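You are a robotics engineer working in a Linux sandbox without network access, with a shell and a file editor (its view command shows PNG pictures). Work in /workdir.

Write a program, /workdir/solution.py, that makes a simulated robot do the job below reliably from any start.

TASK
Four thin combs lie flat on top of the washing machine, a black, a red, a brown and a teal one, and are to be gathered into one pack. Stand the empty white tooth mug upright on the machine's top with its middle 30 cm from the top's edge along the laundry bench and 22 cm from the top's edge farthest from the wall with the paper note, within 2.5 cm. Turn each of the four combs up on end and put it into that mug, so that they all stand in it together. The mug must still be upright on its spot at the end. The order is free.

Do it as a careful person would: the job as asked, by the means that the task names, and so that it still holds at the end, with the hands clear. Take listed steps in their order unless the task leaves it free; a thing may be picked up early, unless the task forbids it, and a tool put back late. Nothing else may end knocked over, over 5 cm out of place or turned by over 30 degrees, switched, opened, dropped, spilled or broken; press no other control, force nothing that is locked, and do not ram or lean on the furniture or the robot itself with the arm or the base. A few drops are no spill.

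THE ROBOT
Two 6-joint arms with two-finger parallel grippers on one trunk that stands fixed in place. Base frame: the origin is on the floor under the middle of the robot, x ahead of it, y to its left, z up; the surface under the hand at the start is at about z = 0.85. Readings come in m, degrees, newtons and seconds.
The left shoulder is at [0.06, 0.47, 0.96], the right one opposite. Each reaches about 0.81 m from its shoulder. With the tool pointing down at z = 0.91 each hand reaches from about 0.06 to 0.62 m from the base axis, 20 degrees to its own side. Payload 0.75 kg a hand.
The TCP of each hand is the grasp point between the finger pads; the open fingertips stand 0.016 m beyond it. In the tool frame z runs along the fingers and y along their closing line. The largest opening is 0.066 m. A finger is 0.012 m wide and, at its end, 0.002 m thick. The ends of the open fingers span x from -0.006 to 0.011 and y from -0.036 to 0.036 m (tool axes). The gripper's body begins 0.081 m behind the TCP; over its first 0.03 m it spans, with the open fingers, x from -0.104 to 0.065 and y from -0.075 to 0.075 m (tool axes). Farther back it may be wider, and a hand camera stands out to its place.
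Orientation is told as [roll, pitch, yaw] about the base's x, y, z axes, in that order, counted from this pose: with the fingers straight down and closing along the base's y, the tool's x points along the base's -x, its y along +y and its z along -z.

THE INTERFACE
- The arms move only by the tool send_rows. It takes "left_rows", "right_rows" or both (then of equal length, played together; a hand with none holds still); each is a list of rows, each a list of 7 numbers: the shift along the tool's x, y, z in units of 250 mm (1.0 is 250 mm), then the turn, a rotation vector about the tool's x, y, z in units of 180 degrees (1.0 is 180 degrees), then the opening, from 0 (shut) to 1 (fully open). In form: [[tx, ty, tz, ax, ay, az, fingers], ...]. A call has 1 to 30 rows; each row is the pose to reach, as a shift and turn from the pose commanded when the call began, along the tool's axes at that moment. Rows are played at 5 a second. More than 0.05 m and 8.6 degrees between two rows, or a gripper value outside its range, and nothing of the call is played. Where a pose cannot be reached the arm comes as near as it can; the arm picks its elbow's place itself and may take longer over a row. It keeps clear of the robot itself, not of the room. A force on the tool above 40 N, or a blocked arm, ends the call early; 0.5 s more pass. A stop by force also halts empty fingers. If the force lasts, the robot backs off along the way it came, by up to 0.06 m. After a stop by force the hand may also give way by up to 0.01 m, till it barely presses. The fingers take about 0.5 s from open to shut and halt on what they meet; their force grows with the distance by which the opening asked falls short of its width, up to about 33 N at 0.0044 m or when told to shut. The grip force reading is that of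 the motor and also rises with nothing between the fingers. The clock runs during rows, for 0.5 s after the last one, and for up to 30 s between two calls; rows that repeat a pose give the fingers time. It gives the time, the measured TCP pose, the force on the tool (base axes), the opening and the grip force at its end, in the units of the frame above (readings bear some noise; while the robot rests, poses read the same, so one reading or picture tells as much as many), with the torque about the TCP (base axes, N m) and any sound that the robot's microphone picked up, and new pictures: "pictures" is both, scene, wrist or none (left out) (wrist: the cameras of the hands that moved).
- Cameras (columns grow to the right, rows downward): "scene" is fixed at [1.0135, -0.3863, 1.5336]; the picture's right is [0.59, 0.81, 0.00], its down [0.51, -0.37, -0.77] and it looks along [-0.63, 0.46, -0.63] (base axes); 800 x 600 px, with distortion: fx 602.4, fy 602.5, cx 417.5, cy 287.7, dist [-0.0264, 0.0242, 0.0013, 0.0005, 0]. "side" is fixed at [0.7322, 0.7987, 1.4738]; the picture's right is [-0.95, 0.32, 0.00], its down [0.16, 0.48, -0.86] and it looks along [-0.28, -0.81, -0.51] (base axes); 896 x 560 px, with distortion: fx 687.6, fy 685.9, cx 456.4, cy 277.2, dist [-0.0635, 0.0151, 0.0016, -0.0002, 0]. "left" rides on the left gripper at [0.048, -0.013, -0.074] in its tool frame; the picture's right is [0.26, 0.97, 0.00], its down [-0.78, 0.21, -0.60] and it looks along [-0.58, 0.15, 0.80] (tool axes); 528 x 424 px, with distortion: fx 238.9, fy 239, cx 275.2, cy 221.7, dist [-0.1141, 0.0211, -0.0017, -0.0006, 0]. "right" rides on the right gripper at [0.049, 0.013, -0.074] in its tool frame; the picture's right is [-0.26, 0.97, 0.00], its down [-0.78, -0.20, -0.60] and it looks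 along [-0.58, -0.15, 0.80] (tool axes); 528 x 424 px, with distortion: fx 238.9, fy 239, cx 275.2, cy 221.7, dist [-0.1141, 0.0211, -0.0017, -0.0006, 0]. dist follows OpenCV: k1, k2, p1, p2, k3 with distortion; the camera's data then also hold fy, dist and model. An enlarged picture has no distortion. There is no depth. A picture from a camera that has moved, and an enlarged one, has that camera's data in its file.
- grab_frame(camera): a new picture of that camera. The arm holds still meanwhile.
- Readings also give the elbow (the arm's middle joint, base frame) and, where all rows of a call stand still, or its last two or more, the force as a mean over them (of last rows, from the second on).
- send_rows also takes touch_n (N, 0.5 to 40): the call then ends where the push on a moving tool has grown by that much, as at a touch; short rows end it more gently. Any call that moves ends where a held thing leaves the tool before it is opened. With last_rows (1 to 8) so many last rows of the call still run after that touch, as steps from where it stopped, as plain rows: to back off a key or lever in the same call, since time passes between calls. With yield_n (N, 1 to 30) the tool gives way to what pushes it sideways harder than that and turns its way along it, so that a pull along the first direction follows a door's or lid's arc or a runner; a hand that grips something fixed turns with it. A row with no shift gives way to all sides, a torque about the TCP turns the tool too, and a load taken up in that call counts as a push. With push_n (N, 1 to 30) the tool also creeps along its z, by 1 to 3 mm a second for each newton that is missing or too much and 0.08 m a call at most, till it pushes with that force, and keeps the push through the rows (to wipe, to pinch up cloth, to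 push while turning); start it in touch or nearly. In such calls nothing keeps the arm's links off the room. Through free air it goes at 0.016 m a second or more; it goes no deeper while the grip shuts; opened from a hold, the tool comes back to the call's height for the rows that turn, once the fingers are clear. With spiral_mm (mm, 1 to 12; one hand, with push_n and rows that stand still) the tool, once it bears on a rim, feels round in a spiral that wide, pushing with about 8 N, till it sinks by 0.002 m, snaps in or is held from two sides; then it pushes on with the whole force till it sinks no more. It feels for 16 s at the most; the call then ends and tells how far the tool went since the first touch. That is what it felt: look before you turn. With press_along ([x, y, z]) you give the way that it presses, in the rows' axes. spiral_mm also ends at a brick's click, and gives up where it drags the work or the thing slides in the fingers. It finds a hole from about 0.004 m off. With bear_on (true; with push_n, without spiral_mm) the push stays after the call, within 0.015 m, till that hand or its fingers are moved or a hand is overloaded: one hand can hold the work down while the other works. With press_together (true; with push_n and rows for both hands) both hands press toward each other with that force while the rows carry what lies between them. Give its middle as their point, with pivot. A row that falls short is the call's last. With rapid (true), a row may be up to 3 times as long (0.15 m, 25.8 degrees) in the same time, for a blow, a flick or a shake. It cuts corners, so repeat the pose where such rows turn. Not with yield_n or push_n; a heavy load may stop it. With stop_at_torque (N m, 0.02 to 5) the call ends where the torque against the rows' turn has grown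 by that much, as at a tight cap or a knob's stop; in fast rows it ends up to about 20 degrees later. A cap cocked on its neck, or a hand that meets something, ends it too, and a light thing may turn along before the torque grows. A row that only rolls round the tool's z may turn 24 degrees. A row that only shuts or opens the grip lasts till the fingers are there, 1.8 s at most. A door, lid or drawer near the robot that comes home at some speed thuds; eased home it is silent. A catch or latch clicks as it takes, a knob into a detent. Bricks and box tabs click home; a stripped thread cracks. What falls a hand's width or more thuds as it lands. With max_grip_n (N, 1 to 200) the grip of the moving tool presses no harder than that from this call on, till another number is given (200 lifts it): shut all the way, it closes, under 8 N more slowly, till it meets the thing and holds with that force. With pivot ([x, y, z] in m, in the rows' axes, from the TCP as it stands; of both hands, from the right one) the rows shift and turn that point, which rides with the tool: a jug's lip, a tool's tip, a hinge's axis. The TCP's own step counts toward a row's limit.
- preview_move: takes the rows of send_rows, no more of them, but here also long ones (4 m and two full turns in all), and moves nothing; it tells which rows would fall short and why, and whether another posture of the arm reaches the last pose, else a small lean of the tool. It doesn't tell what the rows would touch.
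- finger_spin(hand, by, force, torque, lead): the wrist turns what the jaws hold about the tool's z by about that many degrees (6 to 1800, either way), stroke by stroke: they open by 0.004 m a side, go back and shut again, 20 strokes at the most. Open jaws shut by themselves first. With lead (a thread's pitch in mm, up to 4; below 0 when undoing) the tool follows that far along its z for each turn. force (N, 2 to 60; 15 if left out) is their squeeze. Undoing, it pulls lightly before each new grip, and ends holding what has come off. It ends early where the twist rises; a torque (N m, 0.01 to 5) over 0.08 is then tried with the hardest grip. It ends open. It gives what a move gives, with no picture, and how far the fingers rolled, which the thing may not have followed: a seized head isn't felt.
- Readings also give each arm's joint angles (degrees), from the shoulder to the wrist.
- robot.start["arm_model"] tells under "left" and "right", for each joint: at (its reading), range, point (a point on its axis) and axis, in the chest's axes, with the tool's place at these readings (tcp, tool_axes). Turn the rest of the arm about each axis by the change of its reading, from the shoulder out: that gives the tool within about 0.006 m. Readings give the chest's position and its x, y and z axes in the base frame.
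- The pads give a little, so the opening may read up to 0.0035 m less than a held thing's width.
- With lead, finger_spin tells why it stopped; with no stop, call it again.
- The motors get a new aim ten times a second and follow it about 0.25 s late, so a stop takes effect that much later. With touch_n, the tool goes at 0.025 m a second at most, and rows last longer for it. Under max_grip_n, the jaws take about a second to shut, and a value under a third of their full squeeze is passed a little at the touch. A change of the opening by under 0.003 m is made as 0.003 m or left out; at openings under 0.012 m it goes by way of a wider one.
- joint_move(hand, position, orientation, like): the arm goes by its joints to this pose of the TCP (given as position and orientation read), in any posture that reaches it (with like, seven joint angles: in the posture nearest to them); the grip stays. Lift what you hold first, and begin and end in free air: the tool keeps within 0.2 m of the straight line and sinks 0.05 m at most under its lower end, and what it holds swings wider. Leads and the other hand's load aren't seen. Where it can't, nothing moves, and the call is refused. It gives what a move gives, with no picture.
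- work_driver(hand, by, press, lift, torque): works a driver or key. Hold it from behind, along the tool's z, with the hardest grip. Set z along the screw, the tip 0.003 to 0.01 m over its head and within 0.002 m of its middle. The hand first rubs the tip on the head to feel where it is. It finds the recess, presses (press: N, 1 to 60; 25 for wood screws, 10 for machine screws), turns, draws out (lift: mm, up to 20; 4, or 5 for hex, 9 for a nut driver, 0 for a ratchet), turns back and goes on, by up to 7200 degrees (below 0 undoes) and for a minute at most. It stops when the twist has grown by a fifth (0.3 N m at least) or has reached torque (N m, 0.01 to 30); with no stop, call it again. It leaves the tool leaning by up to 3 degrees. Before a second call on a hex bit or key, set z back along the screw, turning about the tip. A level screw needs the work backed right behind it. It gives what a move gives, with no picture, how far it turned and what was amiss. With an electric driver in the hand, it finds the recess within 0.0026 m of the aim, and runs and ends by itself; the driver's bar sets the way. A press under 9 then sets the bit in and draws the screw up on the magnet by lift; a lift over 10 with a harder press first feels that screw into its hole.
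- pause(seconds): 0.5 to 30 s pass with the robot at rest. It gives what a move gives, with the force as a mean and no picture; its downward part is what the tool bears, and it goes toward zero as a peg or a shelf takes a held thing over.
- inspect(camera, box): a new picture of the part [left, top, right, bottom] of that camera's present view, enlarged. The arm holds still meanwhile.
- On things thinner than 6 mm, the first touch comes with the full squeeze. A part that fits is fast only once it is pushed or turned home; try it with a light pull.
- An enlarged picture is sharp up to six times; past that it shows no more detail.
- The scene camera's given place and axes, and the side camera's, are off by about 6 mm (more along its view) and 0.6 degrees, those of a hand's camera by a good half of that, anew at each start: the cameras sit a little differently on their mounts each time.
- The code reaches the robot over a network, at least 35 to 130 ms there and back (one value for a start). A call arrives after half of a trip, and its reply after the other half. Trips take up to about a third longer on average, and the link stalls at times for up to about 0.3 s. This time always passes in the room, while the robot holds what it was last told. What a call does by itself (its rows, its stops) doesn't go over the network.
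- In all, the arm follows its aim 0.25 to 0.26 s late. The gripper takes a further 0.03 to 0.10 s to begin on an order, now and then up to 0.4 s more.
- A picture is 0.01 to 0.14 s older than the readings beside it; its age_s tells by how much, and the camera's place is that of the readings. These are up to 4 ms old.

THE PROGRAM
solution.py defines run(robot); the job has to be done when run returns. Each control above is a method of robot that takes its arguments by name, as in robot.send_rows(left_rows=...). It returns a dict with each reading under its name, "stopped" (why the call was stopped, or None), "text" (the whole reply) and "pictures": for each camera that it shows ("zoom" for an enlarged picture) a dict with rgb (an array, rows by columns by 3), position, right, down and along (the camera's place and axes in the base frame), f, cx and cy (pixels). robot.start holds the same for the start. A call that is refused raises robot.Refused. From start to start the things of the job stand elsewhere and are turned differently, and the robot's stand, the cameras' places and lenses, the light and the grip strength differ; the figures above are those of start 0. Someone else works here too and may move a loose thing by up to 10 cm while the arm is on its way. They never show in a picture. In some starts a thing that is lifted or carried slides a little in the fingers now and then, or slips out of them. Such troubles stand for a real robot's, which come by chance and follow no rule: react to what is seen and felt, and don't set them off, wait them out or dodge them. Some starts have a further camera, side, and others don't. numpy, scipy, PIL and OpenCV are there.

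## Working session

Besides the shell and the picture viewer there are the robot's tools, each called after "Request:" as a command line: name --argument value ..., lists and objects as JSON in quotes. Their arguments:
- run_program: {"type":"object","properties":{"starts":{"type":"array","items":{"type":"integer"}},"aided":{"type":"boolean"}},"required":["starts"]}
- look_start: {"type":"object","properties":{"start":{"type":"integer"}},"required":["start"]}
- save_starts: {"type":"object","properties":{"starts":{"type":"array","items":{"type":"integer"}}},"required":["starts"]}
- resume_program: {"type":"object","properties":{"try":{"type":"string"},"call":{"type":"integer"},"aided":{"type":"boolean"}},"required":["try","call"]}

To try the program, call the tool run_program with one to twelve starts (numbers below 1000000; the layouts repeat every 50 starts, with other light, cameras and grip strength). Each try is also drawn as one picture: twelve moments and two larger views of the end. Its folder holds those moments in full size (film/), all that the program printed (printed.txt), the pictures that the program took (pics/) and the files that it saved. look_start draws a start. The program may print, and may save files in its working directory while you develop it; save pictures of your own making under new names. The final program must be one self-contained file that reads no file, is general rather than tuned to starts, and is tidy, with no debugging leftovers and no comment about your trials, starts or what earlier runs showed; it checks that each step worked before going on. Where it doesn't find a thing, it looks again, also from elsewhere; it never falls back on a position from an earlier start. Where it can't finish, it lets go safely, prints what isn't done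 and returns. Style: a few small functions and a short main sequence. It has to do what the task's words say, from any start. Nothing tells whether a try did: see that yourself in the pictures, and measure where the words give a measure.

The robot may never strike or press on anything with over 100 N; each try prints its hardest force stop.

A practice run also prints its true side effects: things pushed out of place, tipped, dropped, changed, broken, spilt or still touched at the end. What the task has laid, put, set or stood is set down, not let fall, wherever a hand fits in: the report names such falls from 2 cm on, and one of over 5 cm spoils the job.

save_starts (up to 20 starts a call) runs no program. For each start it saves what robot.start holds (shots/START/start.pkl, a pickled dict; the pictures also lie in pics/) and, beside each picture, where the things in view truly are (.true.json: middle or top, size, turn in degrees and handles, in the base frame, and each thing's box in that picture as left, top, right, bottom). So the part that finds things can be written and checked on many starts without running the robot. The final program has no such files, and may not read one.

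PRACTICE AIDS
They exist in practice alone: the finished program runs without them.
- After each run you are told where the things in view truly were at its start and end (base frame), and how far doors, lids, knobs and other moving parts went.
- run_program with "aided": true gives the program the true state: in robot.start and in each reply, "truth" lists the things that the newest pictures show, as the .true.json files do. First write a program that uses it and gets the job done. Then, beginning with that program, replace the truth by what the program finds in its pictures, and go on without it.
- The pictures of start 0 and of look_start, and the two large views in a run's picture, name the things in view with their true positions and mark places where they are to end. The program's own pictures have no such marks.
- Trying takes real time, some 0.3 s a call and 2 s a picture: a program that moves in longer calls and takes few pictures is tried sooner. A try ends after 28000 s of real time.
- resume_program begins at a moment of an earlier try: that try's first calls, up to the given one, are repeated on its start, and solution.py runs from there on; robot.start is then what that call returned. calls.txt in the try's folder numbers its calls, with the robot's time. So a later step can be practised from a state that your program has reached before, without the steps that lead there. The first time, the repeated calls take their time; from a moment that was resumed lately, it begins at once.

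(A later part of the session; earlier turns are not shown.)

```bash
cd /workdir; cat dev/p_vision.py
```

```text
# ---------------------------------------------------------------- seeing

TOP_Z, TOP_SIZE, TOP_ROUNDING = 0.85, 0.60, 0.011
MUG_HEIGHT, MUG_RADIUS, MUG_FOOT = 0.095, 0.0355, 0.029
RIM_HEIGHT = 0.098
COMB_HALF = np.array([0.083, 0.017, 0.002])
TEETH_HALF, TEETH_INSET = 0.0013, 0.0004
COLOURS = ("black", "red", "brown", "teal")


def grid(*ranges):
    return np.stack(np.meshgrid(*ranges, indexing="ij"), -1)


COMB_BODY = grid(np.linspace(-0.075, 0.075, 16), np.linspace(-0.012, 0.012, 7), [0]).reshape(-1, 3)
Comb = namedtuple("Comb", "match colour middle heading")


def unit(vectors):
    return vectors / (np.linalg.norm(vectors, axis=-1, keepdims=True) + 1e-9)


def sample(image, pixels):
    """The image at these pixels; NaN outside it."""
    flat = np.float32(pixels).reshape(-1, 2)
    rows = np.resize(flat, (len(flat) // 1024 + 1, 1024, 2))
    values = cv2.remap(image, rows, None, cv2.INTER_LINEAR, borderValue=[np.nan] * 4)
    return values.reshape(rows.size // 2, -1)[:len(flat)].reshape(pixels.shape[:-1] + image.shape[2:])


def strokes(start, end, count):
    """A line cut into so many short strokes."""
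    points = np.linspace(start, end, count + 1)
    return np.stack([points[:-1], points[1:]], 1)


class View:
    """A picture together with its camera."""

    def __init__(self, picture, around=(0.55, 0)):
        self.place = np.array(picture["position"], float)
        self.axes = Rotation.from_matrix(np.transpose([picture[k] for k in ("right", "down", "along")])).as_matrix()
        self.focus = np.array([picture["f"], picture.get("fy", picture["f"])])
        self.centre = np.array([picture["cx"], picture["cy"]])
        self.dist = picture.get("dist", np.zeros(5))
        rgb = cv2.GaussianBlur(np.float32(picture["rgb"]), (0, 0), 0.7)
        steps = np.linspace(-0.2, 0.2, 60)
        top = sample(rgb, self.pixels(grid(around[0] + steps, around[1] + steps, [TOP_Z]).reshape(-1, 3)))
        self.rgb = rgb / np.median(top[top.min(1) >= 0.65 * np.nanpercentile(top.min(1), 95)], 0)
        self.white = self.rgb.min(2)

    def pixels(self, points):
        local = (points - self.place) @ self.axes
        x, y = np.moveaxis(np.clip(local[..., :2] / np.maximum(local[..., 2:], 1e-3), -2, 2), -1, 0)
        k1, k2, p1, p2, k3 = self.dist
        r2 = x * x + y * y
        gain = 1 + r2 * (k1 + r2 * (k2 + r2 * k3)) + 2 * (p1 * y + p2 * x)
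        return np.stack([x * gain + p2 * r2, y * gain + p1 * r2], -1) * self.focus + self.centre

    def hide(self, points):
        """Leave out what lies behind the hull of these points."""
        cv2.fillConvexPoly(self.white, cv2.convexHull(np.int32(self.pixels(points))), np.nan)

    def normals(self, outline):
        """The strokes' middles in the picture, and the way to their right."""
        ends = self.pixels(outline)
        return ends.mean(-2), unit(ends[..., 1, ::-1] - ends[..., 0, ::-1]) * [-1, 1]


def moved(points, pivot, change):
    """Points after a shift and a turn about the pivot, given as six numbers."""
    return (points - pivot) @ turned(change[3:]).T + pivot + change[:3]


def snap(view, image, outline, pivot, spread, change, reaches):
    """Refine the change that lays an outline, bright to its right, on the image's edges.

    Returns the change and the share of the strokes that found an edge."""
    for reach in reaches:
        middles, normals = view.normals(moved(outline, pivot, change))
        offsets = np.arange(-reach - 1, reach + 1.1, 0.25)
        profiles = sample(image, middles[:, None] + offsets[:, None] * normals[:, None])
        slopes = np.nan_to_num(profiles[:, 8:] - profiles[:, :-8])
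        peaks = slopes.max(1, keepdims=True)
        weights = np.maximum(slopes - 0.8 * peaks, 0) + 1e-9
        edges = middles + normals * (weights @ offsets[4:-4] / weights.sum(1))[:, None]
        trust = np.clip(peaks[:, 0] / 0.1 - 0.3, 0, 1)

        def misses(change):
            return ((view.normals(moved(outline, pivot, change))[0] - edges) * normals).sum(1)

        def residuals(change):
            miss = misses(change) / (0.25 * reach)
            return np.r_[trust * np.sign(miss) * np.sqrt(np.log1p(miss ** 2)), 0.7 * change / spread]

        change = least_squares(residuals, change, x_scale=spread, method="lm").x
    return change, np.mean(trust * (abs(misses(change)) < 1.2))


def find_corner(view):
    """Roughly, the top's corner between the bench and the edge farthest from the wall."""
    cell = 0.002
    xs, ys = np.arange(0.1, 1.15, cell), np.arange(0.55, -0.55, -cell)
    flat = np.clip(sample(view.white, view.pixels(grid(xs, ys, [TOP_Z])[:, :, 0])), 0.6, 1)
    size = round(TOP_SIZE / cell)
    sides = []
    for image in (flat, flat.T):
        step = np.nan_to_num(np.tanh((np.roll(image, -3, 0) - np.roll(image, 3, 0)) / 0.15))
        step = cv2.blur(step, (size, 7), anchor=(0, 3), borderType=cv2.BORDER_CONSTANT)
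        sides.append(step[:-size] - 0.5 * step[size:])
    total = sides[0][:, :len(ys) - size] + sides[1][:, :len(xs) - size].T
    i, j = np.unravel_index(np.argmax(total), total.shape)
    return np.array([xs[i], ys[j], TOP_Z])


def align(view, corner, start, shift=0.03, turn=0.5):
    """Correct a camera, off by about this shift and turn, so that the top's rounded edges fit the corner."""
    ends = corner + TOP_SIZE * np.array([[0, 0, 0], [1, 0, 0], [1, -1, 0], [0, -1, 0], [0, 0, 0]])
    outline = []
    for a, b in zip(ends, ends[1:]):
        inward = np.cross(unit(b - a), UP)
        elevation = np.arctan2(view.place[2] - TOP_Z, (view.place - a) @ inward)
        outline += [strokes(a, b, 40)[2:-2] + inward * TOP_ROUNDING * max(1.1 - np.tan(elevation / 2), 0.1)]
    spread = np.r_[shift, shift, 0.004, np.radians([turn] * 3)]
    change, share = snap(view, np.clip(view.white, 0.75, 1), np.vstack(outline), view.place, spread,
                         np.r_[start - corner, 0, 0, 0], (max(8, 6 * turn), 8, 5, 3, 3))
    back = turned(change[3:]).T
    view.place, view.axes = view.place - back @ change[:3], back @ view.axes
    return share


def grain(view, blur):
    """Each pixel's edge direction as a vector of twice its angle; zero on plain or mottled ground."""
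    grey = np.log(view.rgb.mean(2) + 0.15)
    gx, gy = cv2.Sobel(grey, -1, 1, 0) / 8, cv2.Sobel(grey, -1, 0, 1) / 8
    tensor = cv2.GaussianBlur(np.dstack([gx * gx - gy * gy, 2 * gx * gy, gx * gx + gy * gy]), (0, 0), blur)
    return tensor[..., :2] / (tensor[..., 2:] + 0.008 ** 2)


def mug_match(view, feet, blur):
    """How well an upright mug on each of these spots lies on the view's edges, from -1 to 1."""
    toward = unit((view.place - feet) * [1, 1, 0])[:, None, None]
    turns = np.radians(np.r_[strokes(0, 360, 24), strokes(-75, 75, 6), [[-90, -90]] * 5, [[90, 90]] * 5])[..., None]
    levels = np.r_[np.ones((24, 2)), np.zeros((6, 2)), strokes(0, 0.8, 5), strokes(0, 0.8, 5)][..., None]
    outward = np.cos(turns) * toward + np.sin(turns) * np.cross(UP, toward)
    outline = feet[:, None, None] + outward * (MUG_FOOT + levels * (MUG_RADIUS - MUG_FOOT)) + UP * levels * MUG_HEIGHT
    middles, normals = view.normals(outline)
    doubled = np.stack([normals[..., 0] ** 2 - normals[..., 1] ** 2, 2 * normals.prod(-1)], -1)
    return np.nan_to_num(sample(grain(view, blur), middles) * doubled).sum(-1).mean(-1)


def find_mug(views, middle, reach):
    """The middle of the mug's foot within reach of a spot, and how well it shows."""
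    for cell, blur in ((0.004, 1.5), (0.001, 1.2)):
        steps = np.arange(-reach, reach + 1e-6, cell)
        feet = middle + grid(steps, steps, [0]).reshape(-1, 3)
        match = np.mean([mug_match(view, feet, blur) for view in views], 0)
        middle, reach = feet[np.argmax(match)], 0.005
    return middle, match.max()


def find_rim(view, middle, reach):
    """The same for a close view from above, by the bright rim round the mug's dim inside."""
    ring = np.array([along(heading) for heading in range(0, 360, 6)])
    for cell in (0.002, 0.0005):
        steps = np.arange(-reach, reach + 1e-6, cell)
        shifts = grid(steps, steps, np.linspace(-0.012, 0.012, 7)).reshape(-1, 3)
        inner, rim, outer = (sample(view.white, view.pixels(middle + shifts[:, None] + RIM_HEIGHT * UP + radius * ring))
                             for radius in MUG_RADIUS + np.array([-0.0033, 0, 0.0033]))
        ridge = (np.tanh((rim - inner) / 0.15) + 0.5 * np.tanh((rim - outer) / 0.15)) * np.clip(5 * rim - 3, 0, 1)
        match = np.nan_to_num(ridge).mean(1) - 200 * shifts[:, 2] ** 2
        middle, reach = middle + shifts[np.argmax(match)] * [1, 1, 0], 0.003
    return middle, match.max()


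def colour_at(view, points, darkness=0.3):
    """Which of the combs' colours the darker of these points have, if any."""
    colours = np.nan_to_num(sample(view.rgb, view.pixels(points)), nan=1)
    red, green, blue = np.median(colours[colours.min(1) <= np.percentile(colours.min(1), 60)], 0)
    dark = 1 - min(red, green, blue)
    if dark < darkness:
        return None
    if red - green > min(0.28 * dark, 1.1 * green):
        return "red"
    return "teal" if green - red > 0.15 * dark else "brown" if red - blue > 0.06 * dark else "black"


def comb_spots(view, corner):
    """Comb-shaped dark patches on the top, the clearest first."""
    cell = 0.002
    steps = np.arange(-0.42, 0.42, cell)
    middle = corner + [TOP_SIZE / 2, -TOP_SIZE / 2, 2 * COMB_HALF[2]]
    offsets = grid(steps, steps, [0])[:, :, 0]
    flat = sample(np.minimum(view.white, 1), view.pixels(middle + offsets))
    long, wide = np.int32(COMB_HALF[:2] / cell)
    spots = []
    for heading in range(0, 180, 3):
        places = offsets @ euler("z", heading).T
        image = sample(flat, (places[..., 1::-1] - steps[0]) / cell)
        match = 0
        for axis, half, blur, weight in ((0, long, (2 * wide, 1), 0.15), (1, wide, (1, 2 * long), 0.35)):
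            step = np.nan_to_num(np.tanh((np.roll(image, -2, axis) - np.roll(image, 2, axis)) / 0.25))
            step = cv2.blur(step, blur)
            match = match + weight * (np.roll(step, -half, axis) - np.roll(step, half, axis))
        match[(abs(places).max(2) > TOP_SIZE / 2 - 0.008) | (match < cv2.dilate(match, np.ones((15, 15))))] = 0
        spots += [(match[i, j], middle + places[i, j], heading) for i, j in np.argwhere(match > 0.42)]
    kept = []
    for match, place, heading in sorted(spots, key=lambda spot: -spot[0]):
        body = place + COMB_BODY @ euler("z", heading).T
        if all(gap(body, other.middle).min() > 0.015 for other in kept):
            kept.append(Comb(match, colour_at(view, body), place, heading))
    return kept


def comb_outline(view, middle, axes, spine=0):
    """The silhouette of a comb that has its spine on the left (1) or right (-1), or on no known side."""
    ends = COMB_HALF * np.array([[-1, -1, 0], [1, -1, 0], [1, 1, 0], [-1, 1, 0], [-1, -1, 0]])
    outline = []
    for a, b, count in zip(ends, ends[1:], (20, 14, 20, 14)):
        side = strokes(a, b, count)[1:-1]
        teeth = (side[..., 1].mean(1, keepdims=True) * spine < 0.006)
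        facing = ((view.place - middle) @ axes - a) @ np.cross(b - a, UP) > 0
        side[..., 2] = np.where(teeth, TEETH_HALF, COMB_HALF[2] - 0.0003) * (-1 if facing else 1)
        side[..., 0] *= 1 - teeth * TEETH_INSET / COMB_HALF[0]
        outline.append(side)
    return middle + np.vstack(outline) @ axes.T


def fit_comb(view, middle, axes, pivot, spread):
    """The pose of a comb that lies about there, and the share of its outline that shows.

    The spread tells how far it may be shifted and turned about the pivot."""
    random = np.random.default_rng(0)
    outline = comb_outline(view, middle, axes)[::2] - pivot
    change, cover = np.zeros(6), np.diag(spread ** 2)
    for reach in (9, 8, 7, 6, 5, 4, 3, 3):
        tries = random.multivariate_normal(change, cover, 2500)
        turns = Rotation.from_rotvec(tries[:, 3:]).as_matrix()
        middles, normals = view.normals(np.einsum("tij,nej->tnei", turns, outline) + (pivot + tries[:, :3])[:, None, None])
        steps = sample(view.white, middles + reach * normals) - sample(view.white, middles - reach * normals)
        match = np.nan_to_num(np.tanh(steps / 0.3)).mean(1) - 0.008 * ((tries / spread) ** 2).sum(1)
        best = tries[np.argsort(-match)[:40]]
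        change, cover = best.mean(0), 2 * np.cov(best.T)
    rough = moved(middle, pivot, change), turned(change[3:]) @ axes
    lines = rough[0] + grid(np.linspace(-0.075, 0, 90), [0.011, -0.011], [0.002])[:, :, 0] @ rough[1].T
    left, right = np.nanmean(abs(np.diff(sample(view.rgb, view.pixels(lines)), axis=0)), axis=(0, 2))
    spine = 1 if left < right else -1
    outline = (comb_outline(view, *rough, spine) - rough[0]) @ turned(change[3:]) + middle
    change, share = snap(view, view.white, outline, pivot, spread, change, (5, 3, 2, 2))
    return moved(middle, pivot, change), turned(change[3:]) @ axes, share


def bare_beside(view, middle, axes, at):
    """The width of bare top, up to 2 cm, to the left and to the right of a lying comb at this point of its length."""
    across = COMB_HALF[1] + np.arange(0.003, 0.0195, 0.001)
    strips = [grid(at + np.linspace(-0.01, 0.01, 11), side * across, [-COMB_HALF[2]])[:, :, 0] for side in (1, -1)]
    bare = (sample(view.white, view.pixels(middle + strips @ axes.T)) > 0.5).all(1)
    return 0.003 + 0.001 * bare.cumprod(1).sum(1)
```

```bash
cd /workdir; cat dev/p_task.py
```

```text
# ---------------------------------------------------------------- planning

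SPOT = np.array([0.22, -0.30, 0.0])
FINGERTIP = np.array([0.006, 0.0, 0.016])
PINCH_AT, PINCH_OPENING, LIFT = 0.055, 0.052, 0.035
OVER_RIM, OVER_FLOOR, LEAN = RIM_HEIGHT + 0.022, 0.013, 7
HAND = np.vstack([grid(*box).reshape(-1, 3) for box in (
    ([0], [-0.028, 0.028], [0.016]),
    ([-0.015, 0.015], [-0.05, 0.05], [-0.03]),
    ([-0.035, 0.035], [-0.075, -0.035, 0, 0.035, 0.075], [-0.07, -0.11]),
    ([-0.104, -0.07, 0.075], [-0.03, 0, 0.03], [-0.06, -0.12]),
    ([-0.035, 0.035], [-0.035, 0.035], [-0.15, -0.2]))])
PACK = grid([0], np.linspace(-0.012, 0.012, 9), np.linspace(0.09, 0.165, 31)).reshape(-1, 3) @ euler("y", 15).T
Plan = namedtuple("Plan", "merit comb arm heading tilt direct")


def pinch_pose(middle, axes, tilt):
    """The pose with the fingertips down on both sides of a comb's near end."""
    R = axes @ tool_axes(0, tilt)
    return middle - axes @ [PINCH_AT, 0, COMB_HALF[2]] - R @ FINGERTIP, R


def held_pose(tilt):
    """The middle and axes, in the tool's frame, of a comb that was pinched at this tilt."""
    p, R = pinch_pose(np.zeros(3), np.eye(3), tilt)
    return -p @ R, R.T


def upright_pose(held, tip, heading, lean):
    """The pose that has a held comb standing on this tip, its top leaning toward the heading."""
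    middle, axes = held
    R = euler("zyx", heading, 90 + lean, 180) @ axes.T
    return tip - R @ (middle + axes[:, 0] * COMB_HALF[0]), R


def body(comb):
    return comb.middle + COMB_BODY @ euler("z", comb.heading).T


class Scene:
    """What is known of the things on the top, and the ways for the arms to get at them.

    One arm, the filler, stands all the combs in the mug along one heading, so that they form a pack."""

    def __init__(self, robot):
        self.robot = robot
        self.arms = [Arm(robot, "left"), Arm(robot, "right")]
        self.corner = self.spot = self.mug = self.filler = self.heading = self.bias = None
        self.combs, self.inside, self.filled, self.tried = [], set(), 0, []

    def pack(self):
        return self.mug + PACK @ euler("z", self.heading).T

    def clearance(self, points):
        """How far these points stay from the mug, the combs in it and the things along the wall."""
        posts = [(self.mug, RIM_HEIGHT)] + [(self.mug + 0.03 * along(self.heading), 0.17)] * bool(self.filled)
        gaps = [np.maximum(gap(points, foot) - MUG_RADIUS, points[:, 2] - TOP_Z - height) for foot, height in posts]
        return np.min(gaps + [np.maximum(self.corner[0] + 0.38 - points[:, 0], points[:, 2] - 1.05)])

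    def ease(self, arm, poses, shape=HAND):
        """How easily an arm goes straight through these poses; below zero it can't, or meets something."""
        slack = min(arm.slack(*pose) for pose in poses)
        if slack < 0:
            return slack
        way = [between(a, b, t) for a, b in zip(poses, poses[1:]) for t in np.linspace(0, 1, 5)]
        room = self.clearance(np.vstack([p + shape @ R.T for p, R in way]))
        return min(min(arm.slack(*pose) for pose in way), 500 * (room - 0.005), 20)

    def pinch_ease(self, arm, middle, heading, tilt):
        p, R = pinch_pose(middle, euler("z", heading), tilt)
        hover, lifted = p - 0.09 * R[:, 2], p + LIFT * UP
        if arm.slack(p, R) < 0:
            return -1
        return self.ease(arm, [(place, R) for place in (arm.above(hover, R), hover, p, lifted, arm.above(lifted, R))])

    def times_tried(self, comb, heading):
        return sum(plan.comb.colour == comb.colour and gap(plan.comb.middle, comb.middle) < 0.015
                   and along(plan.heading) @ along(heading) > 0 for plan in self.tried)

    def plans(self, combs):
        """The ways to pick up one of these combs, the best first; direct where it can go on into the mug."""
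        plans = []
        for comb, arm, turn, tilt in product(combs, self.arms, (0, 180), range(15, 56, 5)):
            heading = comb.heading + turn
            ease = self.pinch_ease(arm, comb.middle, heading, tilt)
            direct = arm is self.filler and all(
                arm.slack(*upright_pose(held_pose(tilt), self.mug + height * UP, self.heading, lean)) > 4
                for height, lean in ((OVER_RIM, 0), (OVER_FLOOR, LEAN)))
            merit = ease + 12 * direct - 0.3 * abs(tilt - 28) - 10 * self.times_tried(comb, heading)
            if ease > 0:
                plans.append(Plan(merit, comb, arm, heading, tilt, direct))
        return sorted(plans, key=lambda plan: -plan.merit)

    def free_places(self, plan):
        """Places where the plan's arm can lay its comb and the filler takes it with ease, the best first."""
        others = np.vstack([body(comb) for comb in self.combs if comb is not plan.comb] + [self.spot, self.mug])
        places = []
        for x, y, heading in product(np.arange(-0.17, 0.07, 0.03), np.arange(-0.15, 0.16, 0.03), range(-120, 121, 30)):
            middle = self.spot + [x, y, COMB_HALF[2]]
            points = middle + COMB_BODY @ euler("z", heading).T
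            if (points[:, 0].min() > self.corner[0] + 0.02 and gap(points[:, None], others).min() > 0.035
                    and gap(points, self.spot).min() > 0.06):
                taking = max(self.pinch_ease(self.filler, middle, h, 30) for h in (heading, heading + 180))
                ease = min(taking, self.pinch_ease(plan.arm, middle, heading, plan.tilt))
                places += [(ease - 20 * abs(x + 0.12) - 20 * abs(y), middle, heading)] * int(ease > 2)
        return sorted(places, key=lambda place: -place[0])

    def relay_route(self, plan):
        """A way, low if there is one, from the pinch to just above a free place."""
        arm, (middle, axes) = plan.arm, held_pose(plan.tilt)
        shape = np.vstack([HAND, middle + 1.2 * COMB_BODY @ axes.T])
        start, R = pinch_pose(plan.comb.middle + LIFT * UP, euler("z", plan.heading), plan.tilt)
        routes = []
        for _, middle, heading in self.free_places(plan)[:8]:
            end, turn = pinch_pose(middle + LIFT * UP, euler("z", heading), plan.tilt)
            for back in (0, 0.04, 0.08, 0.12):
                bend = start - back * along(plan.heading)
                routes += [[(bend, R), (end, turn)], [(bend, R), (bend, turn), (end, turn)]]
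            routes.append([(arm.above(start, R), R), (arm.above(end, turn), turn), (end, turn)])
        routes.sort(key=lambda route: route[0][0][2] > start[2] + 0.01)
        for least in (8, 3, 0):
            for route in routes:
                if self.ease(arm, [(start, R)] + route, shape) > least:
                    return route

    def rim_grip(self):
        """An arm, its axes and the side of the mug for pinching the mug's wall, clear of any combs in it."""
        grips = []
        for arm, heading, tilt, side in product(self.arms, range(-90, 91, 15), (35, 45, 55), (90, -90)):
            wall, R = along(heading + side), tool_axes(heading, tilt, rolled=True)
            slack = min(arm.slack(foot + MUG_RADIUS * wall + (RIM_HEIGHT + rise) * UP, R)
                        for foot in (self.mug, self.spot) for rise in (0, 0.04))
            if slack > 0 and not (self.filled and wall @ along(self.heading) > -0.4):
                grips.append((min(slack, 25) - 0.3 * abs(tilt - 45), arm, R, wall))
        if not grips:
            raise Setback("the mug is out of reach")
        return max(grips, key=lambda grip: grip[0])[1:]


# ---------------------------------------------------------------- the job

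MUG_OPENING = 0.034
ROUGH = np.r_[0.012, 0.012, 0.005, np.radians([3, 3, 4])]
CLOSE = np.r_[0.005, 0.005, 0.005, np.radians([4, 4, 4])]


class Job(Scene):
    """The steps of the job. Each one ends with its hand empty, or raises a Setback."""

    def park(self):
        for arm in sorted(self.arms, key=lambda arm: arm.p[0], reverse=True):
            arm.park()

    def room_views(self):
        """The fixed cameras' views, fitted to the top's edges."""
        names = [name for name in ("scene", "side") if name in self.robot.start["pictures"]]
        views = [View(self.robot.grab_frame(camera=name)["pictures"][name]) for name in names]
        corners = [find_corner(view) for view in views]
        self.corner = np.mean(corners, 0)
        self.spot = self.corner + SPOT
        for view, corner in zip(views, corners):
            align(view, self.corner, corner)
        if self.filler is None:
            self.filler = min(self.arms, key=lambda arm: gap(arm.shoulder, self.spot))
            self.heading = bearing(self.spot - self.filler.shoulder) + 15 * self.filler.side
        return views

    def hand_view(self, arm):
        """A view of the top from above its near edge."""
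        R = tool_axes(np.random.uniform(-35, -5) * arm.side, 10)
        arm.swing(arm.above(self.spot + [-0.2, 0.16 * arm.side, 0], R, 1.14), R)
        view = arm.look(self.spot)
        align(view, self.corner, self.corner, 0.006, 2.5)
        arm.park()
        return view

    def find_things(self, groups):
        """Find the mug and the lying combs in these groups of views; whether nothing is missing."""
        foot, match = max((find_mug(views, self.spot, 0.26) for views in groups), key=lambda found: found[1])
        self.mug = foot if match > 0.58 else None
        if self.mug is None:
            return False
        spots = []
        for view in sum(groups, []):
            if self.filled:
                view.hide(self.pack())
            spots += comb_spots(view, self.corner)
        lying = {comb.colour: comb for comb in sorted(spots, key=lambda comb: comb.match)
                 if comb.colour and comb.match > (0.82 if comb.colour in self.inside else 0.66)}
        self.combs, self.inside = list(lying.values()), self.inside - set(lying)
        return len(self.combs) + len(self.inside) == len(COLOURS)

    def survey(self):
        """Look with the fixed cameras and, where they miss something, with the hands too."""
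        groups = [self.room_views()]
        if not self.find_things(groups) and not self.find_things(groups + [[self.hand_view(a)] for a in self.arms]):
            if self.mug is None:
                raise Setback("the mug is not seen standing on the top")
            if self.filled:
                self.look_into_mug()
                self.park()

    def sight_mug(self, view, foot, reach, least):
        seen, match = find_rim(view, foot, reach)
        if match < least or abs(seen - foot).max() > reach:
            raise Setback("the mug is not where it was seen")
        return seen

    def move_mug(self):
        """Carry the mug to its spot by its wall; the pinch swings its foot a little toward that side."""
        arm, R, wall = self.rim_grip()
        grip = 0.033 * wall + (RIM_HEIGHT - 0.001) * UP - 0.007 * R[:, 2]
        arm.swing(arm.above(self.mug + grip - 0.11 * R[:, 2], R), R, MUG_OPENING)
        foot = self.sight_mug(arm.look(self.spot), self.mug, 0.035, 0.45)
        arm.settle(foot + grip + 0.035 * UP, R)
        foot = self.sight_mug(arm.look(self.spot), foot, 0.012, 0.35)
        arm.move(foot + grip, R, 0.01)
        arm.take(0.001, 0.015)
        end = arm.p + self.spot - self.mug - 0.005 * wall
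        arm.move(arm.p + 0.02 * UP, R, 0.01)
        arm.move(end + 0.02 * UP, R)
        arm.touch_down(end, R)
        arm.release(MUG_OPENING)
        arm.move(arm.p + 0.04 * UP, R)

    def look_into_mug(self):
        """See where the filler finds the mug from its place over it, and which comb stands foremost in it."""
        arm = self.filler
        p, R = upright_pose(held_pose(30), self.mug + OVER_RIM * UP, self.heading, 0)
        arm.swing(p - 0.02 * along(self.heading), R, MAX_OPENING)
        view = arm.look(self.spot)
        self.bias = self.sight_mug(view, self.mug, 0.035, 0.45) - self.mug
        self.note_foremost(view)

    def note_foremost(self, view):
        self.inside |= {colour_at(view, self.pack() + self.bias, 0.7)} & set(COLOURS)

    def pinch(self, plan):
        """Take a lying comb by its long edges, and lift it a little."""
        arm, middle, axes = plan.arm, plan.comb.middle, euler("z", plan.heading)
        first_time = not self.times_tried(plan.comb, plan.heading)
        self.tried.append(plan)
        p, R = pinch_pose(middle, axes, plan.tilt)
        arm.swing(arm.above(p - 0.09 * R[:, 2], R), R, PINCH_OPENING)
        for back, spread in ((0.09, ROUGH), (0.04, CLOSE)):
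            arm.move(p - back * R[:, 2], R)
            view, expected = arm.look(self.spot), middle
            middle, axes, share = fit_comb(view, middle, axes, arm.p, spread)
            if share < (0.8 if first_time else 0.6) or gap(middle, expected) > 3 * spread[0] or axes[2, 2] < 0.98:
                raise Setback(f"the {plan.comb.colour} comb is not where it was seen")
            bare = bare_beside(view, middle, axes, -PINCH_AT)
            p, R = pinch_pose(middle, axes, plan.tilt)
            level = turned(np.cross(axes[:, 2], UP))
            middle, p = (arm.p + level @ (place - arm.p) for place in (middle, p))
        if bare.min() < 0.007 and first_time:
            raise Setback(f"there is no room for a finger beside the {plan.comb.colour} comb")
        left, right = np.maximum(bare / 2 - 0.001, 0.003)
        p = p + axes[:, 1] * (left - right) / 2
        arm.move(p + 0.022 * UP, R, opening=2 * COMB_HALF[1] + left + right)
        arm.touch_down(p, R)
        arm.take(0.028, 0.037)
        arm.move(arm.p + LIFT * UP, R)

    def relay(self, plan, route):
        """Lay a comb down where the filler gets it."""
        self.pinch(plan)
        arm = plan.arm
        planned, pinched = pinch_pose(plan.comb.middle, euler("z", plan.heading), plan.tilt), arm.trail[0]
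        rise, skew = (pinched[0] - planned[0]) * UP, planned[1].T @ pinched[1]
        for p, R in route:
            arm.move(p + rise, R @ skew, 0.025)
        arm.touch_down(p + rise - LIFT * UP, R @ skew)
        arm.release(PINCH_OPENING)

    def turn_up(self, arm, held):
        """Turn the held comb up on end short of the mug, and see how it sits in the fingers."""
        places = [self.mug + euler("z", self.heading) @ [-back, aside, OVER_RIM]
                  for back, aside in ((0.11, 0), (0.11, 0.05), (0.11, -0.05), (0.16, 0))]
        p, R = upright_pose(held, places[0], self.heading, 0)
        arm.move(arm.above(arm.p, arm.R), arm.R, 0.03)
        arm.swing(p, R @ euler("z", 180))
        for tip in places:
            arm.swing(*upright_pose(held, tip, self.heading, 0))
            middle, axes, share = fit_comb(arm.look(self.spot), arm.p + arm.R @ held[0], arm.R @ held[1],
                                           arm.p + arm.R @ FINGERTIP, CLOSE)
            if share > 0.75:
                return (middle - arm.p) @ arm.R, arm.R.T @ axes
        raise Setback("the comb is not seen clearly in the fingers")

    def stand_comb(self, plan):
        """Pick up a comb and stand it in the mug, leaning away from the hand on those before it."""
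        self.pinch(plan)
        arm, ahead = plan.arm, along(self.heading)
        held = self.turn_up(arm, held_pose(plan.tilt))
        foot, aim = self.mug + self.bias, -(0.004 + 0.003 * min(self.filled, 3)) * ahead
        arm.settle(*upright_pose(held, foot + aim + OVER_RIM * UP, self.heading, 0))
        view = arm.look(self.spot)
        view.hide(arm.p + (held[0] + COMB_BODY * [1.15, 1.6, 1] @ held[1].T) @ arm.R.T)
        foot = self.sight_mug(view, foot, 0.012, 0.28)
        self.filled += 1
        for share in (0.1, 0.55, 1):
            height = OVER_RIM + share * (OVER_FLOOR - OVER_RIM)
            arm.move(*upright_pose(held, foot + aim + height * UP, self.heading, share * LEAN), 0.01)
        arm.release(0.046)
        arm.move(arm.p - 0.05 * ahead + 0.04 * UP, arm.R)
        self.note_foremost(arm.look(self.spot))
        if plan.comb.colour not in self.inside:
            raise Setback(f"the {plan.comb.colour} comb is not seen in the mug")

    def mug_placed(self):
        return self.mug is not None and gap(self.mug, self.spot) < (0.016 if self.bias is not None else 0.01)

    def undone(self):
        combs = [f"the {colour} comb is not in the mug" for colour in COLOURS if colour not in self.inside]
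        return ["the mug is not on its spot"] * (not self.mug_placed()) + combs

    def step(self):
        """Do the next thing that is due: clear the spot, place the mug, or deal with one comb."""
        placed = self.mug_placed()
        in_way = [comb for comb in self.combs if gap(body(comb), self.spot).min() < 0.042]
        if not placed and not in_way:
            return self.move_mug()
        if placed and self.bias is None:
            self.look_into_mug()
            self.park()
        for plan in self.plans(self.combs if placed else in_way)[:12]:
            if plan.direct and placed:
                return self.stand_comb(plan)
            route = self.relay_route(plan)
            if route:
                return self.relay(plan, route)
        raise Setback("no comb is found that an arm gets at")


def run(robot):
    job, setbacks = Job(robot), 0
    for rounds_left in range(30, -1, -1):
        try:
            job.park()
            job.survey()
            if not job.undone() or not rounds_left or setbacks > 10:
                break
            job.step()
        except (Setback, robot.Refused) as why:
            print(f"Looking again, as {why}.")
            setbacks += 1
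            if setbacks > 12:
                break
    print("Not done: " + "; ".join(job.undone()) if job.undone() else "The four combs stand in the mug on its spot.")
```

```bash
cd /workdir; cat dev/dbg.py dev/build.sh dev/brief.py dev/show.py dev/lib.py
```

```text
# ======== development only
import pickle, sys, traceback
np.set_printoptions(precision=3, suppress=True, linewidth=200)
LOG = []; NOW = {}
def mm(v): return np.round(np.asarray(v) * 1000, 1)
def caller():
    f = sys._getframe(2); names = []
    while f and len(names) < 3:
        if not f.f_code.co_name.startswith(('_', '<', 'dbg')): names.append(f.f_code.co_name)
        f = f.f_back
    return '<'.join(n for n in names if n not in ('step', 'run'))
def wrap(owner, name, after):
    old = owner[name] if isinstance(owner, dict) else getattr(owner, name)
    def dbg(*a, **k):
        out = old(*a, **k); after(out, *a, **k); return out
    owner.__setitem__(name, dbg) if isinstance(owner, dict) else setattr(owner, name, dbg)
def _moved(out, arm, p, R, *a, **k):
    r = NOW['r']; h = arm.hand
    print(f"  . {caller()} {h[0]} t{r['time_s']:.0f}", arm.p, 'e', mm(arm.p - p), np.round(np.degrees(rotvec(arm.R @ R.T)), 1), 'F', r[h + '_ft_force'], 'w', arm.width, 'sl %.0f' % arm.slack(p, R))
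wrap(Arm, 'move', _moved)
MOVES = []
_play = Arm.play
def dbg_play(arm, poses, opening):
    e = dict(tag=caller(), hand=arm.hand, q0=arm.q, c0=arm.joints(*arm.command), aims=np.array([arm.joints(*p) for p in poses]), lag=arm.lag.copy(), w=arm.width); MOVES.append(e)
    try: return _play(arm, poses, opening)
    finally: e.update(q=arm.q, t=NOW['r']['time_s'], ang=NOW['r'][arm.hand + '_joint angles'], p=arm.p, F=NOW['r'][arm.hand + '_ft_force'][2])
Arm.play = dbg_play
wrap(Arm, 'take', lambda out, arm, *a: print('  take', arm.width, NOW['r'][arm.hand + '_finger_force']))
def _td(out, arm, p, R): print('  touch', caller(), 'at %+.1f' % (1000 * (arm.p[2] - p[2])), 'side', mm(arm.p - p)[:2], 'z', [round(1000 * (e['p'][2] - p[2]), 1) for e in MOVES[-12:] if 'touch_down' in e['tag']], 'Fz', [e['F'] for e in MOVES[-3:]])
wrap(Arm, 'touch_down', _td)
wrap(globals(), 'bare_beside', lambda out, *a: out.min() < 0.019 and print('  bare', mm(out), 'pic', len(LOG) - 1))
def _fit(out, view, middle, axes, pivot, spread):
    print('  fit', caller(), 'share %.2f' % out[2], 'shift', mm(out[0] - middle), 'rot', np.round(np.degrees(rotvec(axes.T @ out[1])), 1), 'pic', len(LOG) - 1)
    LOG[-1]['fit'] = (middle, axes, pivot, spread, out)
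wrap(globals(), 'fit_comb', _fit)
def _rim(out, view, middle, reach):
    print('  rim', caller(), 'match %.2f' % out[1], 'shift', mm(out[0] - middle), 'pic', len(LOG) - 1); LOG[-1]['rim'] = (middle, reach, out)
wrap(globals(), 'find_rim', _rim)
def _survey(out, J):
    print(f"SURVEY t{NOW['r']['time_s']:.0f} spot", J.spot[:2], 'mug', None if J.mug is None else mm((J.mug - J.spot)[:2]), [f'{c.colour} {c.match:.2f} {c.middle[0]:.3f},{c.middle[1]:.3f} {c.heading:.0f}' for c in J.combs], sorted(J.inside), 'pic', len(LOG) - 1)
    tr = [t for e in LOG[-2:] for t in e['r'].get('truth', []) if t['name'] in ('comb', 'tooth mug')]
    if tr: print('   true', sorted({f"{t['name'][-4:]} {t['centre']} y{t['yaw']:.0f} t{t['tilt']:.0f} f{t['foot_top_z'][0]}" for t in tr}))
wrap(Job, 'survey', _survey)
_pinch = Job.pinch
def dbg_pinch(J, plan):
    print('PINCH', plan.comb.colour, plan.arm.hand, 'heading %.0f tilt %d merit %.0f' % (plan.heading, plan.tilt, plan.merit), 'direct' if plan.direct else 'relay'); return _pinch(J, plan)
Job.pinch = dbg_pinch
class Spy:
    def __init__(self, robot): self._r = robot; NOW['r'] = robot.start
    def __getattr__(self, name):
        a = getattr(self._r, name)
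        if name not in ('send_rows', 'grab_frame', 'inspect', 'pause'): return a
        def call(**k):
            r = a(**k); NOW['r'] = {**NOW['r'], **r}
            if r.get('stopped'): print('  STOPPED', r['text'][:420].replace('\n', ' | '))
            if 'sound' in r['text'] or 'heard' in r['text']: print('  SOUND', [l for l in r['text'].split('\n') if 'sound' in l or 'heard' in l])
            if r.get('pictures'):
                J = NOW.get('J'); pics = {c: dict(p, rgb=cv2.imencode('.jpg', p['rgb'], [1, 97])[1]) for c, p in r['pictures'].items()}
                LOG.append(dict(tag=caller(), r=dict(NOW['r'], pictures=pics), job=J and {k: getattr(J, k, None) for k in ('mug', 'spot', 'bias', 'heading')}, inside=J and set(J.inside), filled=J and J.filled))
            return r
        return call
wrap(Job, '__init__', lambda out, J, r: NOW.__setitem__('J', J))
_run = run
def run(robot):
    try: _run(Spy(robot))
    finally: pickle.dump(LOG, open('log.pkl', 'wb')); pickle.dump(MOVES, open('moves.pkl', 'wb')); print('\n' * 3 + ' ' * 2600)
cd /workdir/dev; cat p_motion.py p_vision.py p_task.py > ../solution.py; [ "$1" = dbg ] && cat dbg.py >> ../solution.py; python -c "import ast;ast.parse(open('/workdir/solution.py').read())"; wc -l ../solution.py
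import sys,re,glob
for d in sys.argv[1:]:
    print('==',d)
    out=''
    for l in open(d+'/printed.txt'):
        l=l.rstrip()
        if not l.strip() or l.startswith(('  . ','   true')): continue
        if l.startswith('SURVEY'):
            m=re.match(r'SURVEY (t\d+) spot \[.*?\] mug (\[.*?\]|None) \[(.*?)\] ',l); cs=re.findall(r"'(\w+) ([\d.]+)",m[3]); out+=f"\n{m[1]} mug{m[2]} "+' '.join(c[:3]+v[1:] for c,v in cs)
        elif l.startswith('PINCH'): w=l.split(); out+=f' | {w[1]} {w[2][0]} h{w[4]} t{w[6]} m{w[8]} {w[9][0]}'
        elif l.startswith('  fit'): out+=' f'+re.search(r'share ([\d.]+)',l)[1]
        elif l.startswith('  rim'): m=re.search(r'match ([-\d.]+) shift \[(.*?)\]',l); out+=f' rim{m[1]}({",".join("%.0f"%float(x) for x in m[2].split()[:2])})'
        elif l.startswith('  touch'): out+=' z'+l.split()[3]
        elif l.startswith('  bare'): out+=' '+l[2:l.index(']')+1]
        elif l.startswith('  take'): out+=' w%.1f'%(1000*float(l.split()[1]))
        else: out+='\n   !! '+l[:260]
    print(out.strip())
from lib import *
def entry(e):
    cam,p=list(e['r']['pictures'].items())[0]; p=dict(p,rgb=cv2.imdecode(p['rgb'],1)); J=e['job']
    return View(p,J['spot']) if J and J['spot'] is not None and cam in('left','right') else View(p)
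def overlay(e,k=1):
    v=entry(e); im=bgr(v,k)
    if 'fit' in e:
        m,a,pv,sp,out=e['fit']; draw(v,im,comb_outline(v,m,a)[::2],(255,0,255),k); draw(v,im,comb_outline(v,*out[:2])[::2],(0,255,0),k)
    if 'rim' in e:
        a=np.radians(strokes(0,360,48))[::2]; draw(v,im,e['rim'][2][0]+np.stack([np.cos(a)*RIM_RADIUS,np.sin(a)*RIM_RADIUS,a*0+RIM_HEIGHT],-1),(0,255,0),k)
    return im
def logof(d): return pickle.load(open(f'/workdir/runs/{d}/log.pkl','rb'))
if __name__=='__main__':
    ims=[];labs=[]
    for a in sys.argv[1:]:
        d,idx=a.split(':'); L=logof(d)
        for i in idx.split(','): ims.append(overlay(L[int(i)],2)); labs.append(f'{d} {i} {L[int(i)]["tag"][:20]}')
    mont(ims,'/workdir/view/a.png',min(len(ims),3),600 if len(ims)>2 else 800,labs)
import sys,os
sys.path.insert(0,'/workdir/dev')
from scipy.ndimage import maximum_filter1d
for f in ('p_motion','p_vision','p_task'):
    if os.path.exists(f'/workdir/dev/{f}.py'): exec(compile(open(f'/workdir/dev/{f}.py').read(),f,'exec'))
import geo,pickle,time
from mont import mont
np.set_printoptions(precision=3,suppress=True,linewidth=170)
def camoff(p,things):
    "offset (true - nominal on the plane) from the combs' boxes"
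    e=[]
    for t in things:
        if t['name']=='comb' and 'box' in t:
            uv=geo.project(p,geo.corners(t)); b=np.r_[uv.min(0),uv.max(0)]; B=np.array(t['box'],float); dd=B-b
            if abs(dd[2]-dd[0])<4 and abs(dd[3]-dd[1])<4:
                q=geo.onplane(p,[(B[:2]+B[2:])/2-0.5,(b[:2]+b[2:])/2],0.852); e.append(q[0]-q[1])
    return np.median(e,0) if e else np.full(3,np.nan)
def aligned(s):
    d,tr=geo.load(s); top,cs,m=geo.alltruth(tr); C=np.array(top['top'])+[-0.34,0.19,0]; V={}
    for cam in('scene','side'):
        v=View(d['pictures'][cam]); align(v,C,find_corner(v)); V[cam]=v
    return d,C,V,cs,m
def draw(v,im,outline,col=(0,255,0),k=1):
    for a,b in v.pixels(outline).reshape(-1,2,2): cv2.line(im,tuple(np.int32(((a+.5)*k-.5)*16)),tuple(np.int32(((b+.5)*k-.5)*16)),col,1,cv2.LINE_AA,4)
def bgr(v,k=1): return cv2.resize(np.uint8(np.clip(v.rgb[...,::-1]*200,0,255)),None,fx=k,fy=k,interpolation=cv2.INTER_CUBIC)
```

```bash
cd /workdir/dev; python brief.py ../runs/011_start3 ../runs/011_start7 ../runs/011_start8 ../runs/011_start9 | cut -c1-260
```

```text
== ../runs/011_start3
t6 mug[-121.    1.] tea.99 bla.96 red.97 bro.98 rim0.81(2,0) rim0.55(0,-1) w3.6 z+0.2
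t41 mug[9. 9.] bro.98 tea.99 bla.96 red.95 rim0.77(2,4) rim0.55(2,-3) w4.3 z-0.4
t77 mug[ 3. 16.] bro.98 tea.99 red.95 bla.96 rim0.80(2,2) rim0.54(1,-2) w4.3 z+0.2
t112 mug[ 9. 13.] bro.98 tea.99 red.95 bla.96 rim0.79(2,4) rim0.57(2,-2) w3.3 z+13.4
t144 mug[19. -3.] bro.98 tea.99 bla.96 red.96 rim0.85(0,2) rim0.61(2,-2) w2.0 z+3.5
t178 mug[10.  0.] bro.98 tea.99 red.96 bla.96 rim0.82(3,2) rim0.59(-1,-2) w2.3 z+0.1
t213 mug[6. 9.] bro.98 tea.99 bla.96 red.95 rim0.79(1,3) rim0.55(1,-2) w2.3 z+0.3
t253 mug[16. 23.] red.92 bro.98 tea.99 bla.96 rim0.78(2,4) rim0.57(2,-3) w4.0 z+0.3
t287 mug[ 8. 11.] bro.98 tea.99 bla.96 red.95 rim0.75(0,4) rim0.57(2,-3) w5.3 z-0.1
t322 mug[ 6. 11.] bro.98 tea.99 bla.96 red.94 rim0.77(1,3) rim0.59(1,-2) w4.0 z+4.9
t354 mug[13.  4.] bro.98 tea.99 red.95 bla.96 rim0.79(1,3) rim0.55(1,-2) w2.3 z+6.5
t386 mug[6. 0.] bro.98 tea.99 bla.96 red.96 rim0.83(-4,12) | brown r h0 t30 m31 d f1.00 f0.98 z+8.8 w32.7 f0.86 rim0.76(0,0)
   !! Looking again, as the brown comb is not seen in the mug. rim0.85(-4,10)
t487 mug[7. 2.] red.96 tea.99 bla.98 | teal r h0 t30 m31 d f1.00 f1.00 z+10.5 w32.7 f0.92 rim0.64(-0,0)
t538 mug[7. 2.] red.92 bla.96 | black l h357 t30 m19 r f1.00 f1.00 z-3.2 w32.7 z-5.4
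t588 mug[8. 2.] red.92 bla.97 | black r h90 t30 m31 d f1.00 bare [ 3. 20.] f0.99 bare [3. 3.]
   !! Looking again, as there is no room for a finger beside the black comb.
t606 mug[7. 2.] red.92 bla.97 | black r h90 t30 m21 d f1.00 bare [ 3. 20.] f1.00 bare [ 3. 20.] z+9.9 w32.7 f0.89 rim0.46(0,0)
t663 mug[8. 3.] red.92 | red l h327 t25 m19 r f1.00 f1.00 z-3.7 w32.7 z-1.4
t709 mug[8. 2.] red.95 | red r h90 t30 m31 d f1.00 bare [3. 3.] f0.99 bare [3. 3.]
   !! Looking again, as there is no room for a finger beside the red comb.
t726 mug[8. 2.] red.95 | red r h90 t30 m21 d f1.00 bare [ 3. 20.] f0.99 bare [3. 3.] z+9.7 w32.7 f0.94 rim0.52(-0,0)
t780 mug[8. 2.] 
   !! The four combs stand in the mug on its spot.
== ../runs/011_start7
t6 mug[-80.  10.] bro.99 tea.99 red.98 bla.98 rim0.80(14,-10) rim0.18(-8,10)
   !! Looking again, as the mug is not where it was seen.
t25 mug[-151.   -3.] bro.99 tea.99 red.98 bla.98 rim0.85(15,-12) rim0.52(-8,4) w7.3 z-0.4
t61 mug[12.  0.] tea.99 red.98 bla.98 bro.99 rim0.92(10,-10) rim0.52(-4,6) w2.6 z+0.0
t96 mug[9. 8.] tea.99 red.98 bla.98 bro.99 rim0.90(9,-10) rim0.52(-4,6) w4.4 z+0.1
t131 mug[ 9. 17.] bro.99 tea.99 red.97 bla.98 rim0.87(12,-10) rim0.39(-6,4) w3.9 z+0.2
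t166 mug[7. 5.] tea.99 red.98 bla.98 bro.99 rim0.93(12,-11) | teal r h3 t30 m31 d f1.00 f1.00 z+7.8 w33.0 f0.93 rim0.44(-2,-1)
   !! Looking again, as the teal comb is not seen in the mug. rim0.85(10,-12)
t265 mug[8. 6.] bla.98 red.98 bro.99 | brown r h0 t30 m30 d f1.00 f1.00 z+7.4 w33.0 f0.93 rim0.48(-2,0)
t316 mug[8. 7.] red.98 bla.98 | red l h336 t30 m19 r f1.00 f1.00 z+1.1 w33.0 z+4.8
t362 mug[7. 7.] red.96 bla.98 | red r h93 t30 m31 d f1.00 bare [ 3. 20.] f1.00 bare [ 3. 20.]
   !! Looking again, as there is no room for a finger beside the red comb.
t380 mug[8. 7.] red.96 bla.98 | red r h93 t30 m21 d f1.00 bare [ 3. 20.] f1.00 bare [ 3. 20.] z+11.5
   !! Looking again, as the right fingers shut to 0 mm.
t404 mug[8. 7.] red.96 bla.98 | red r h93 t40 m28 d f1.00 bare [ 3. 20.] f1.00 bare [ 3. 20.]
   !! Looking again, as there is no room for a finger beside the red comb.
t423 mug[8. 7.] red.96 bla.98 | red l h273 t30 m19 r f1.00 f1.00 z+1.2 w33.0 z+2.0
t463 mug[8. 7.] red.97 bla.98 | red l h270 t30 m19 r f1.00 f1.00 z+1.0 w32.8 z+2.0
t504 mug[8. 8.] red.96 bla.98 | black l h342 t25 m19 r f1.00 bare [18. 20.] f1.00 bare [18. 20.] z+1.9 w32.8 z+2.0
t546 mug[6. 9.] bla.93 red.97 | black r h30 t45 m24 d f1.00 f1.00 z+6.2 w33.0 f0.64 f0.75 f0.72 f0.40
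   !! Looking again, as the comb is not seen clearly in the fingers. z-0.2
t622 mug[7. 7.] bla.93 red.97 | black r h30 t35 m13 d f1.00 f1.00 z+7.1 w33.0 f0.88 rim0.43(-2,-2)
t674 mug[7. 8.] red.96 | red r h90 t30 m11 d f1.00 bare [ 3. 20.] f1.00 bare [ 3. 20.] z+7.5 w33.0 f0.91 rim0.43(-0,-0)
t730 mug[7. 8.] 
   !! The four combs stand in the mug on its spot.
== ../runs/011_start8
t6 mug[-148.   14.] bro.96 bla.83 red.93 tea.99 rim0.80(-14,-3) rim0.66(2,2) w4.4 z+1.0
t42 mug[  0. -14.] bro.97 bla.83 red.94 tea.99 rim0.76(-2,2) rim0.43(-4,0) w4.4 z+0.3
t78 mug[6. 6.] bro.97 bla.83 red.93 tea.99 rim0.86(-5,4) | brown r h357 t30 m31 d f1.00 f1.00 z+4.1 w33.0 f0.95 rim0.69(0,0)
t148 mug[7. 6.] red.91 bla.83 tea.99 | teal r h0 t30 m31 d f1.00 f1.00 z+4.3 w32.8 f0.96 rim0.75(-0,0)
t200 mug[7. 6.] red.91 bla.83 | red l h0 t30 m19 r f1.00 f1.00 z+3.8 w32.8 z+7.1
t243 mug[7. 6.] bla.83 red.97 | red r h90 t30 m31 d f1.00 f1.00 bare [20.  3.]
   !! Looking again, as there is no room for a finger beside the red comb.
t261 mug[8. 7.] bla.83 red.96 | red r h90 t30 m21 d f1.00 f1.00 bare [20.  3.] z+4.7 w32.8 f0.93 rim0.82(-0,0)
t316 mug[7. 7.] bla.83 | black l h336 t25 m19 r f0.99 bare [ 3. 20.] f0.03
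   !! Looking again, as the black comb is not where it was seen.
t335 mug[8. 7.] bla.91 | black l h339 t25 m18 r f1.00 f1.00 z+4.6 w32.8 z+4.2
t378 mug[7. 7.] bla.97 | black r h90 t30 m31 d f1.00 bare [ 3. 20.] f0.99 bare [ 3. 20.]
   !! Looking again, as there is no room for a finger beside the black comb.
t396 mug[8. 7.] bla.97 | black r h90 t30 m21 d f1.00 bare [ 3. 20.] f0.99 bare [ 3. 20.] z+4.4 w32.8 f0.89 rim0.65(-0,2)
t451 mug[8. 7.] 
   !! The four combs stand in the mug on its spot.
== ../runs/011_start9
t6 mug[-73.   2.] tea.98 bla.97 red.97 bro.96 rim0.80(4,-10) rim0.69(-5,-4) w2.3 z-3.1
t49 mug[14.  2.] tea.98 bla.97 red.96 bro.97 rim0.76(2,-8) rim0.69(-2,-7) w1.6 z-0.6
t89 mug[12.  0.] tea.98 bla.97 red.96 bro.97 rim0.83(2,-8) rim0.70(-3,-6) w2.0 z-1.1
t130 mug[13. -2.] bla.97 red.96 bro.96 tea.98 rim0.77(1,-6) rim0.71(-2,-6)
   !! Looking again, as the left fingers shut to 0 mm.
t157 mug[15. -1.] tea.98 bla.97 red.96 bro.96 rim0.80(2,-8) rim0.68(-2,-6) w2.0 z+10.8
t192 mug[-3.  0.] tea.98 bla.97 red.97 bro.96 rim0.91(3,-8) | red l h342 t30 m31 d f1.00 f0.64
   !! Looking again, as the red comb is not where it was seen.
t225 mug[-3. -1.] tea.98 bla.97 red.97 bro.96 | black l h348 t25 m31 d f1.00 bare [ 3. 20.] f1.00 z+1.9 w33.1 f0.94 rim0.73(-1,2)
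t279 mug[-1. -3.] red.97 bro.96 tea.98 | red l h342 t25 m31 d f1.00 f1.00 z+2.4 w33.1 f0.94 rim0.75(-4,2)
t331 mug[ 0. -3.] bro.96 tea.98 | brown r h9 t30 m19 r f1.00 f0.95 z-0.4 w33.1 z-0.9
t377 mug[-1. -3.] bro.98 tea.98 | brown l h270 t30 m31 d f1.00 f1.00 z+2.3 w32.8 f0.88 rim0.67(-0,2)
t432 mug[ 1. -4.] tea.98 | teal r h0 t30 m19 r f1.00 f1.00 z+1.0 w33.1 z-1.2
t480 mug[ 1. -4.] tea.99 | teal l h273 t30 m31 d f1.00 f1.00 z+2.4 w33.1 f0.88 rim0.56(-1,3)
t534 mug[ 0. -4.] 
   !! The four combs stand in the mug on its spot.
```

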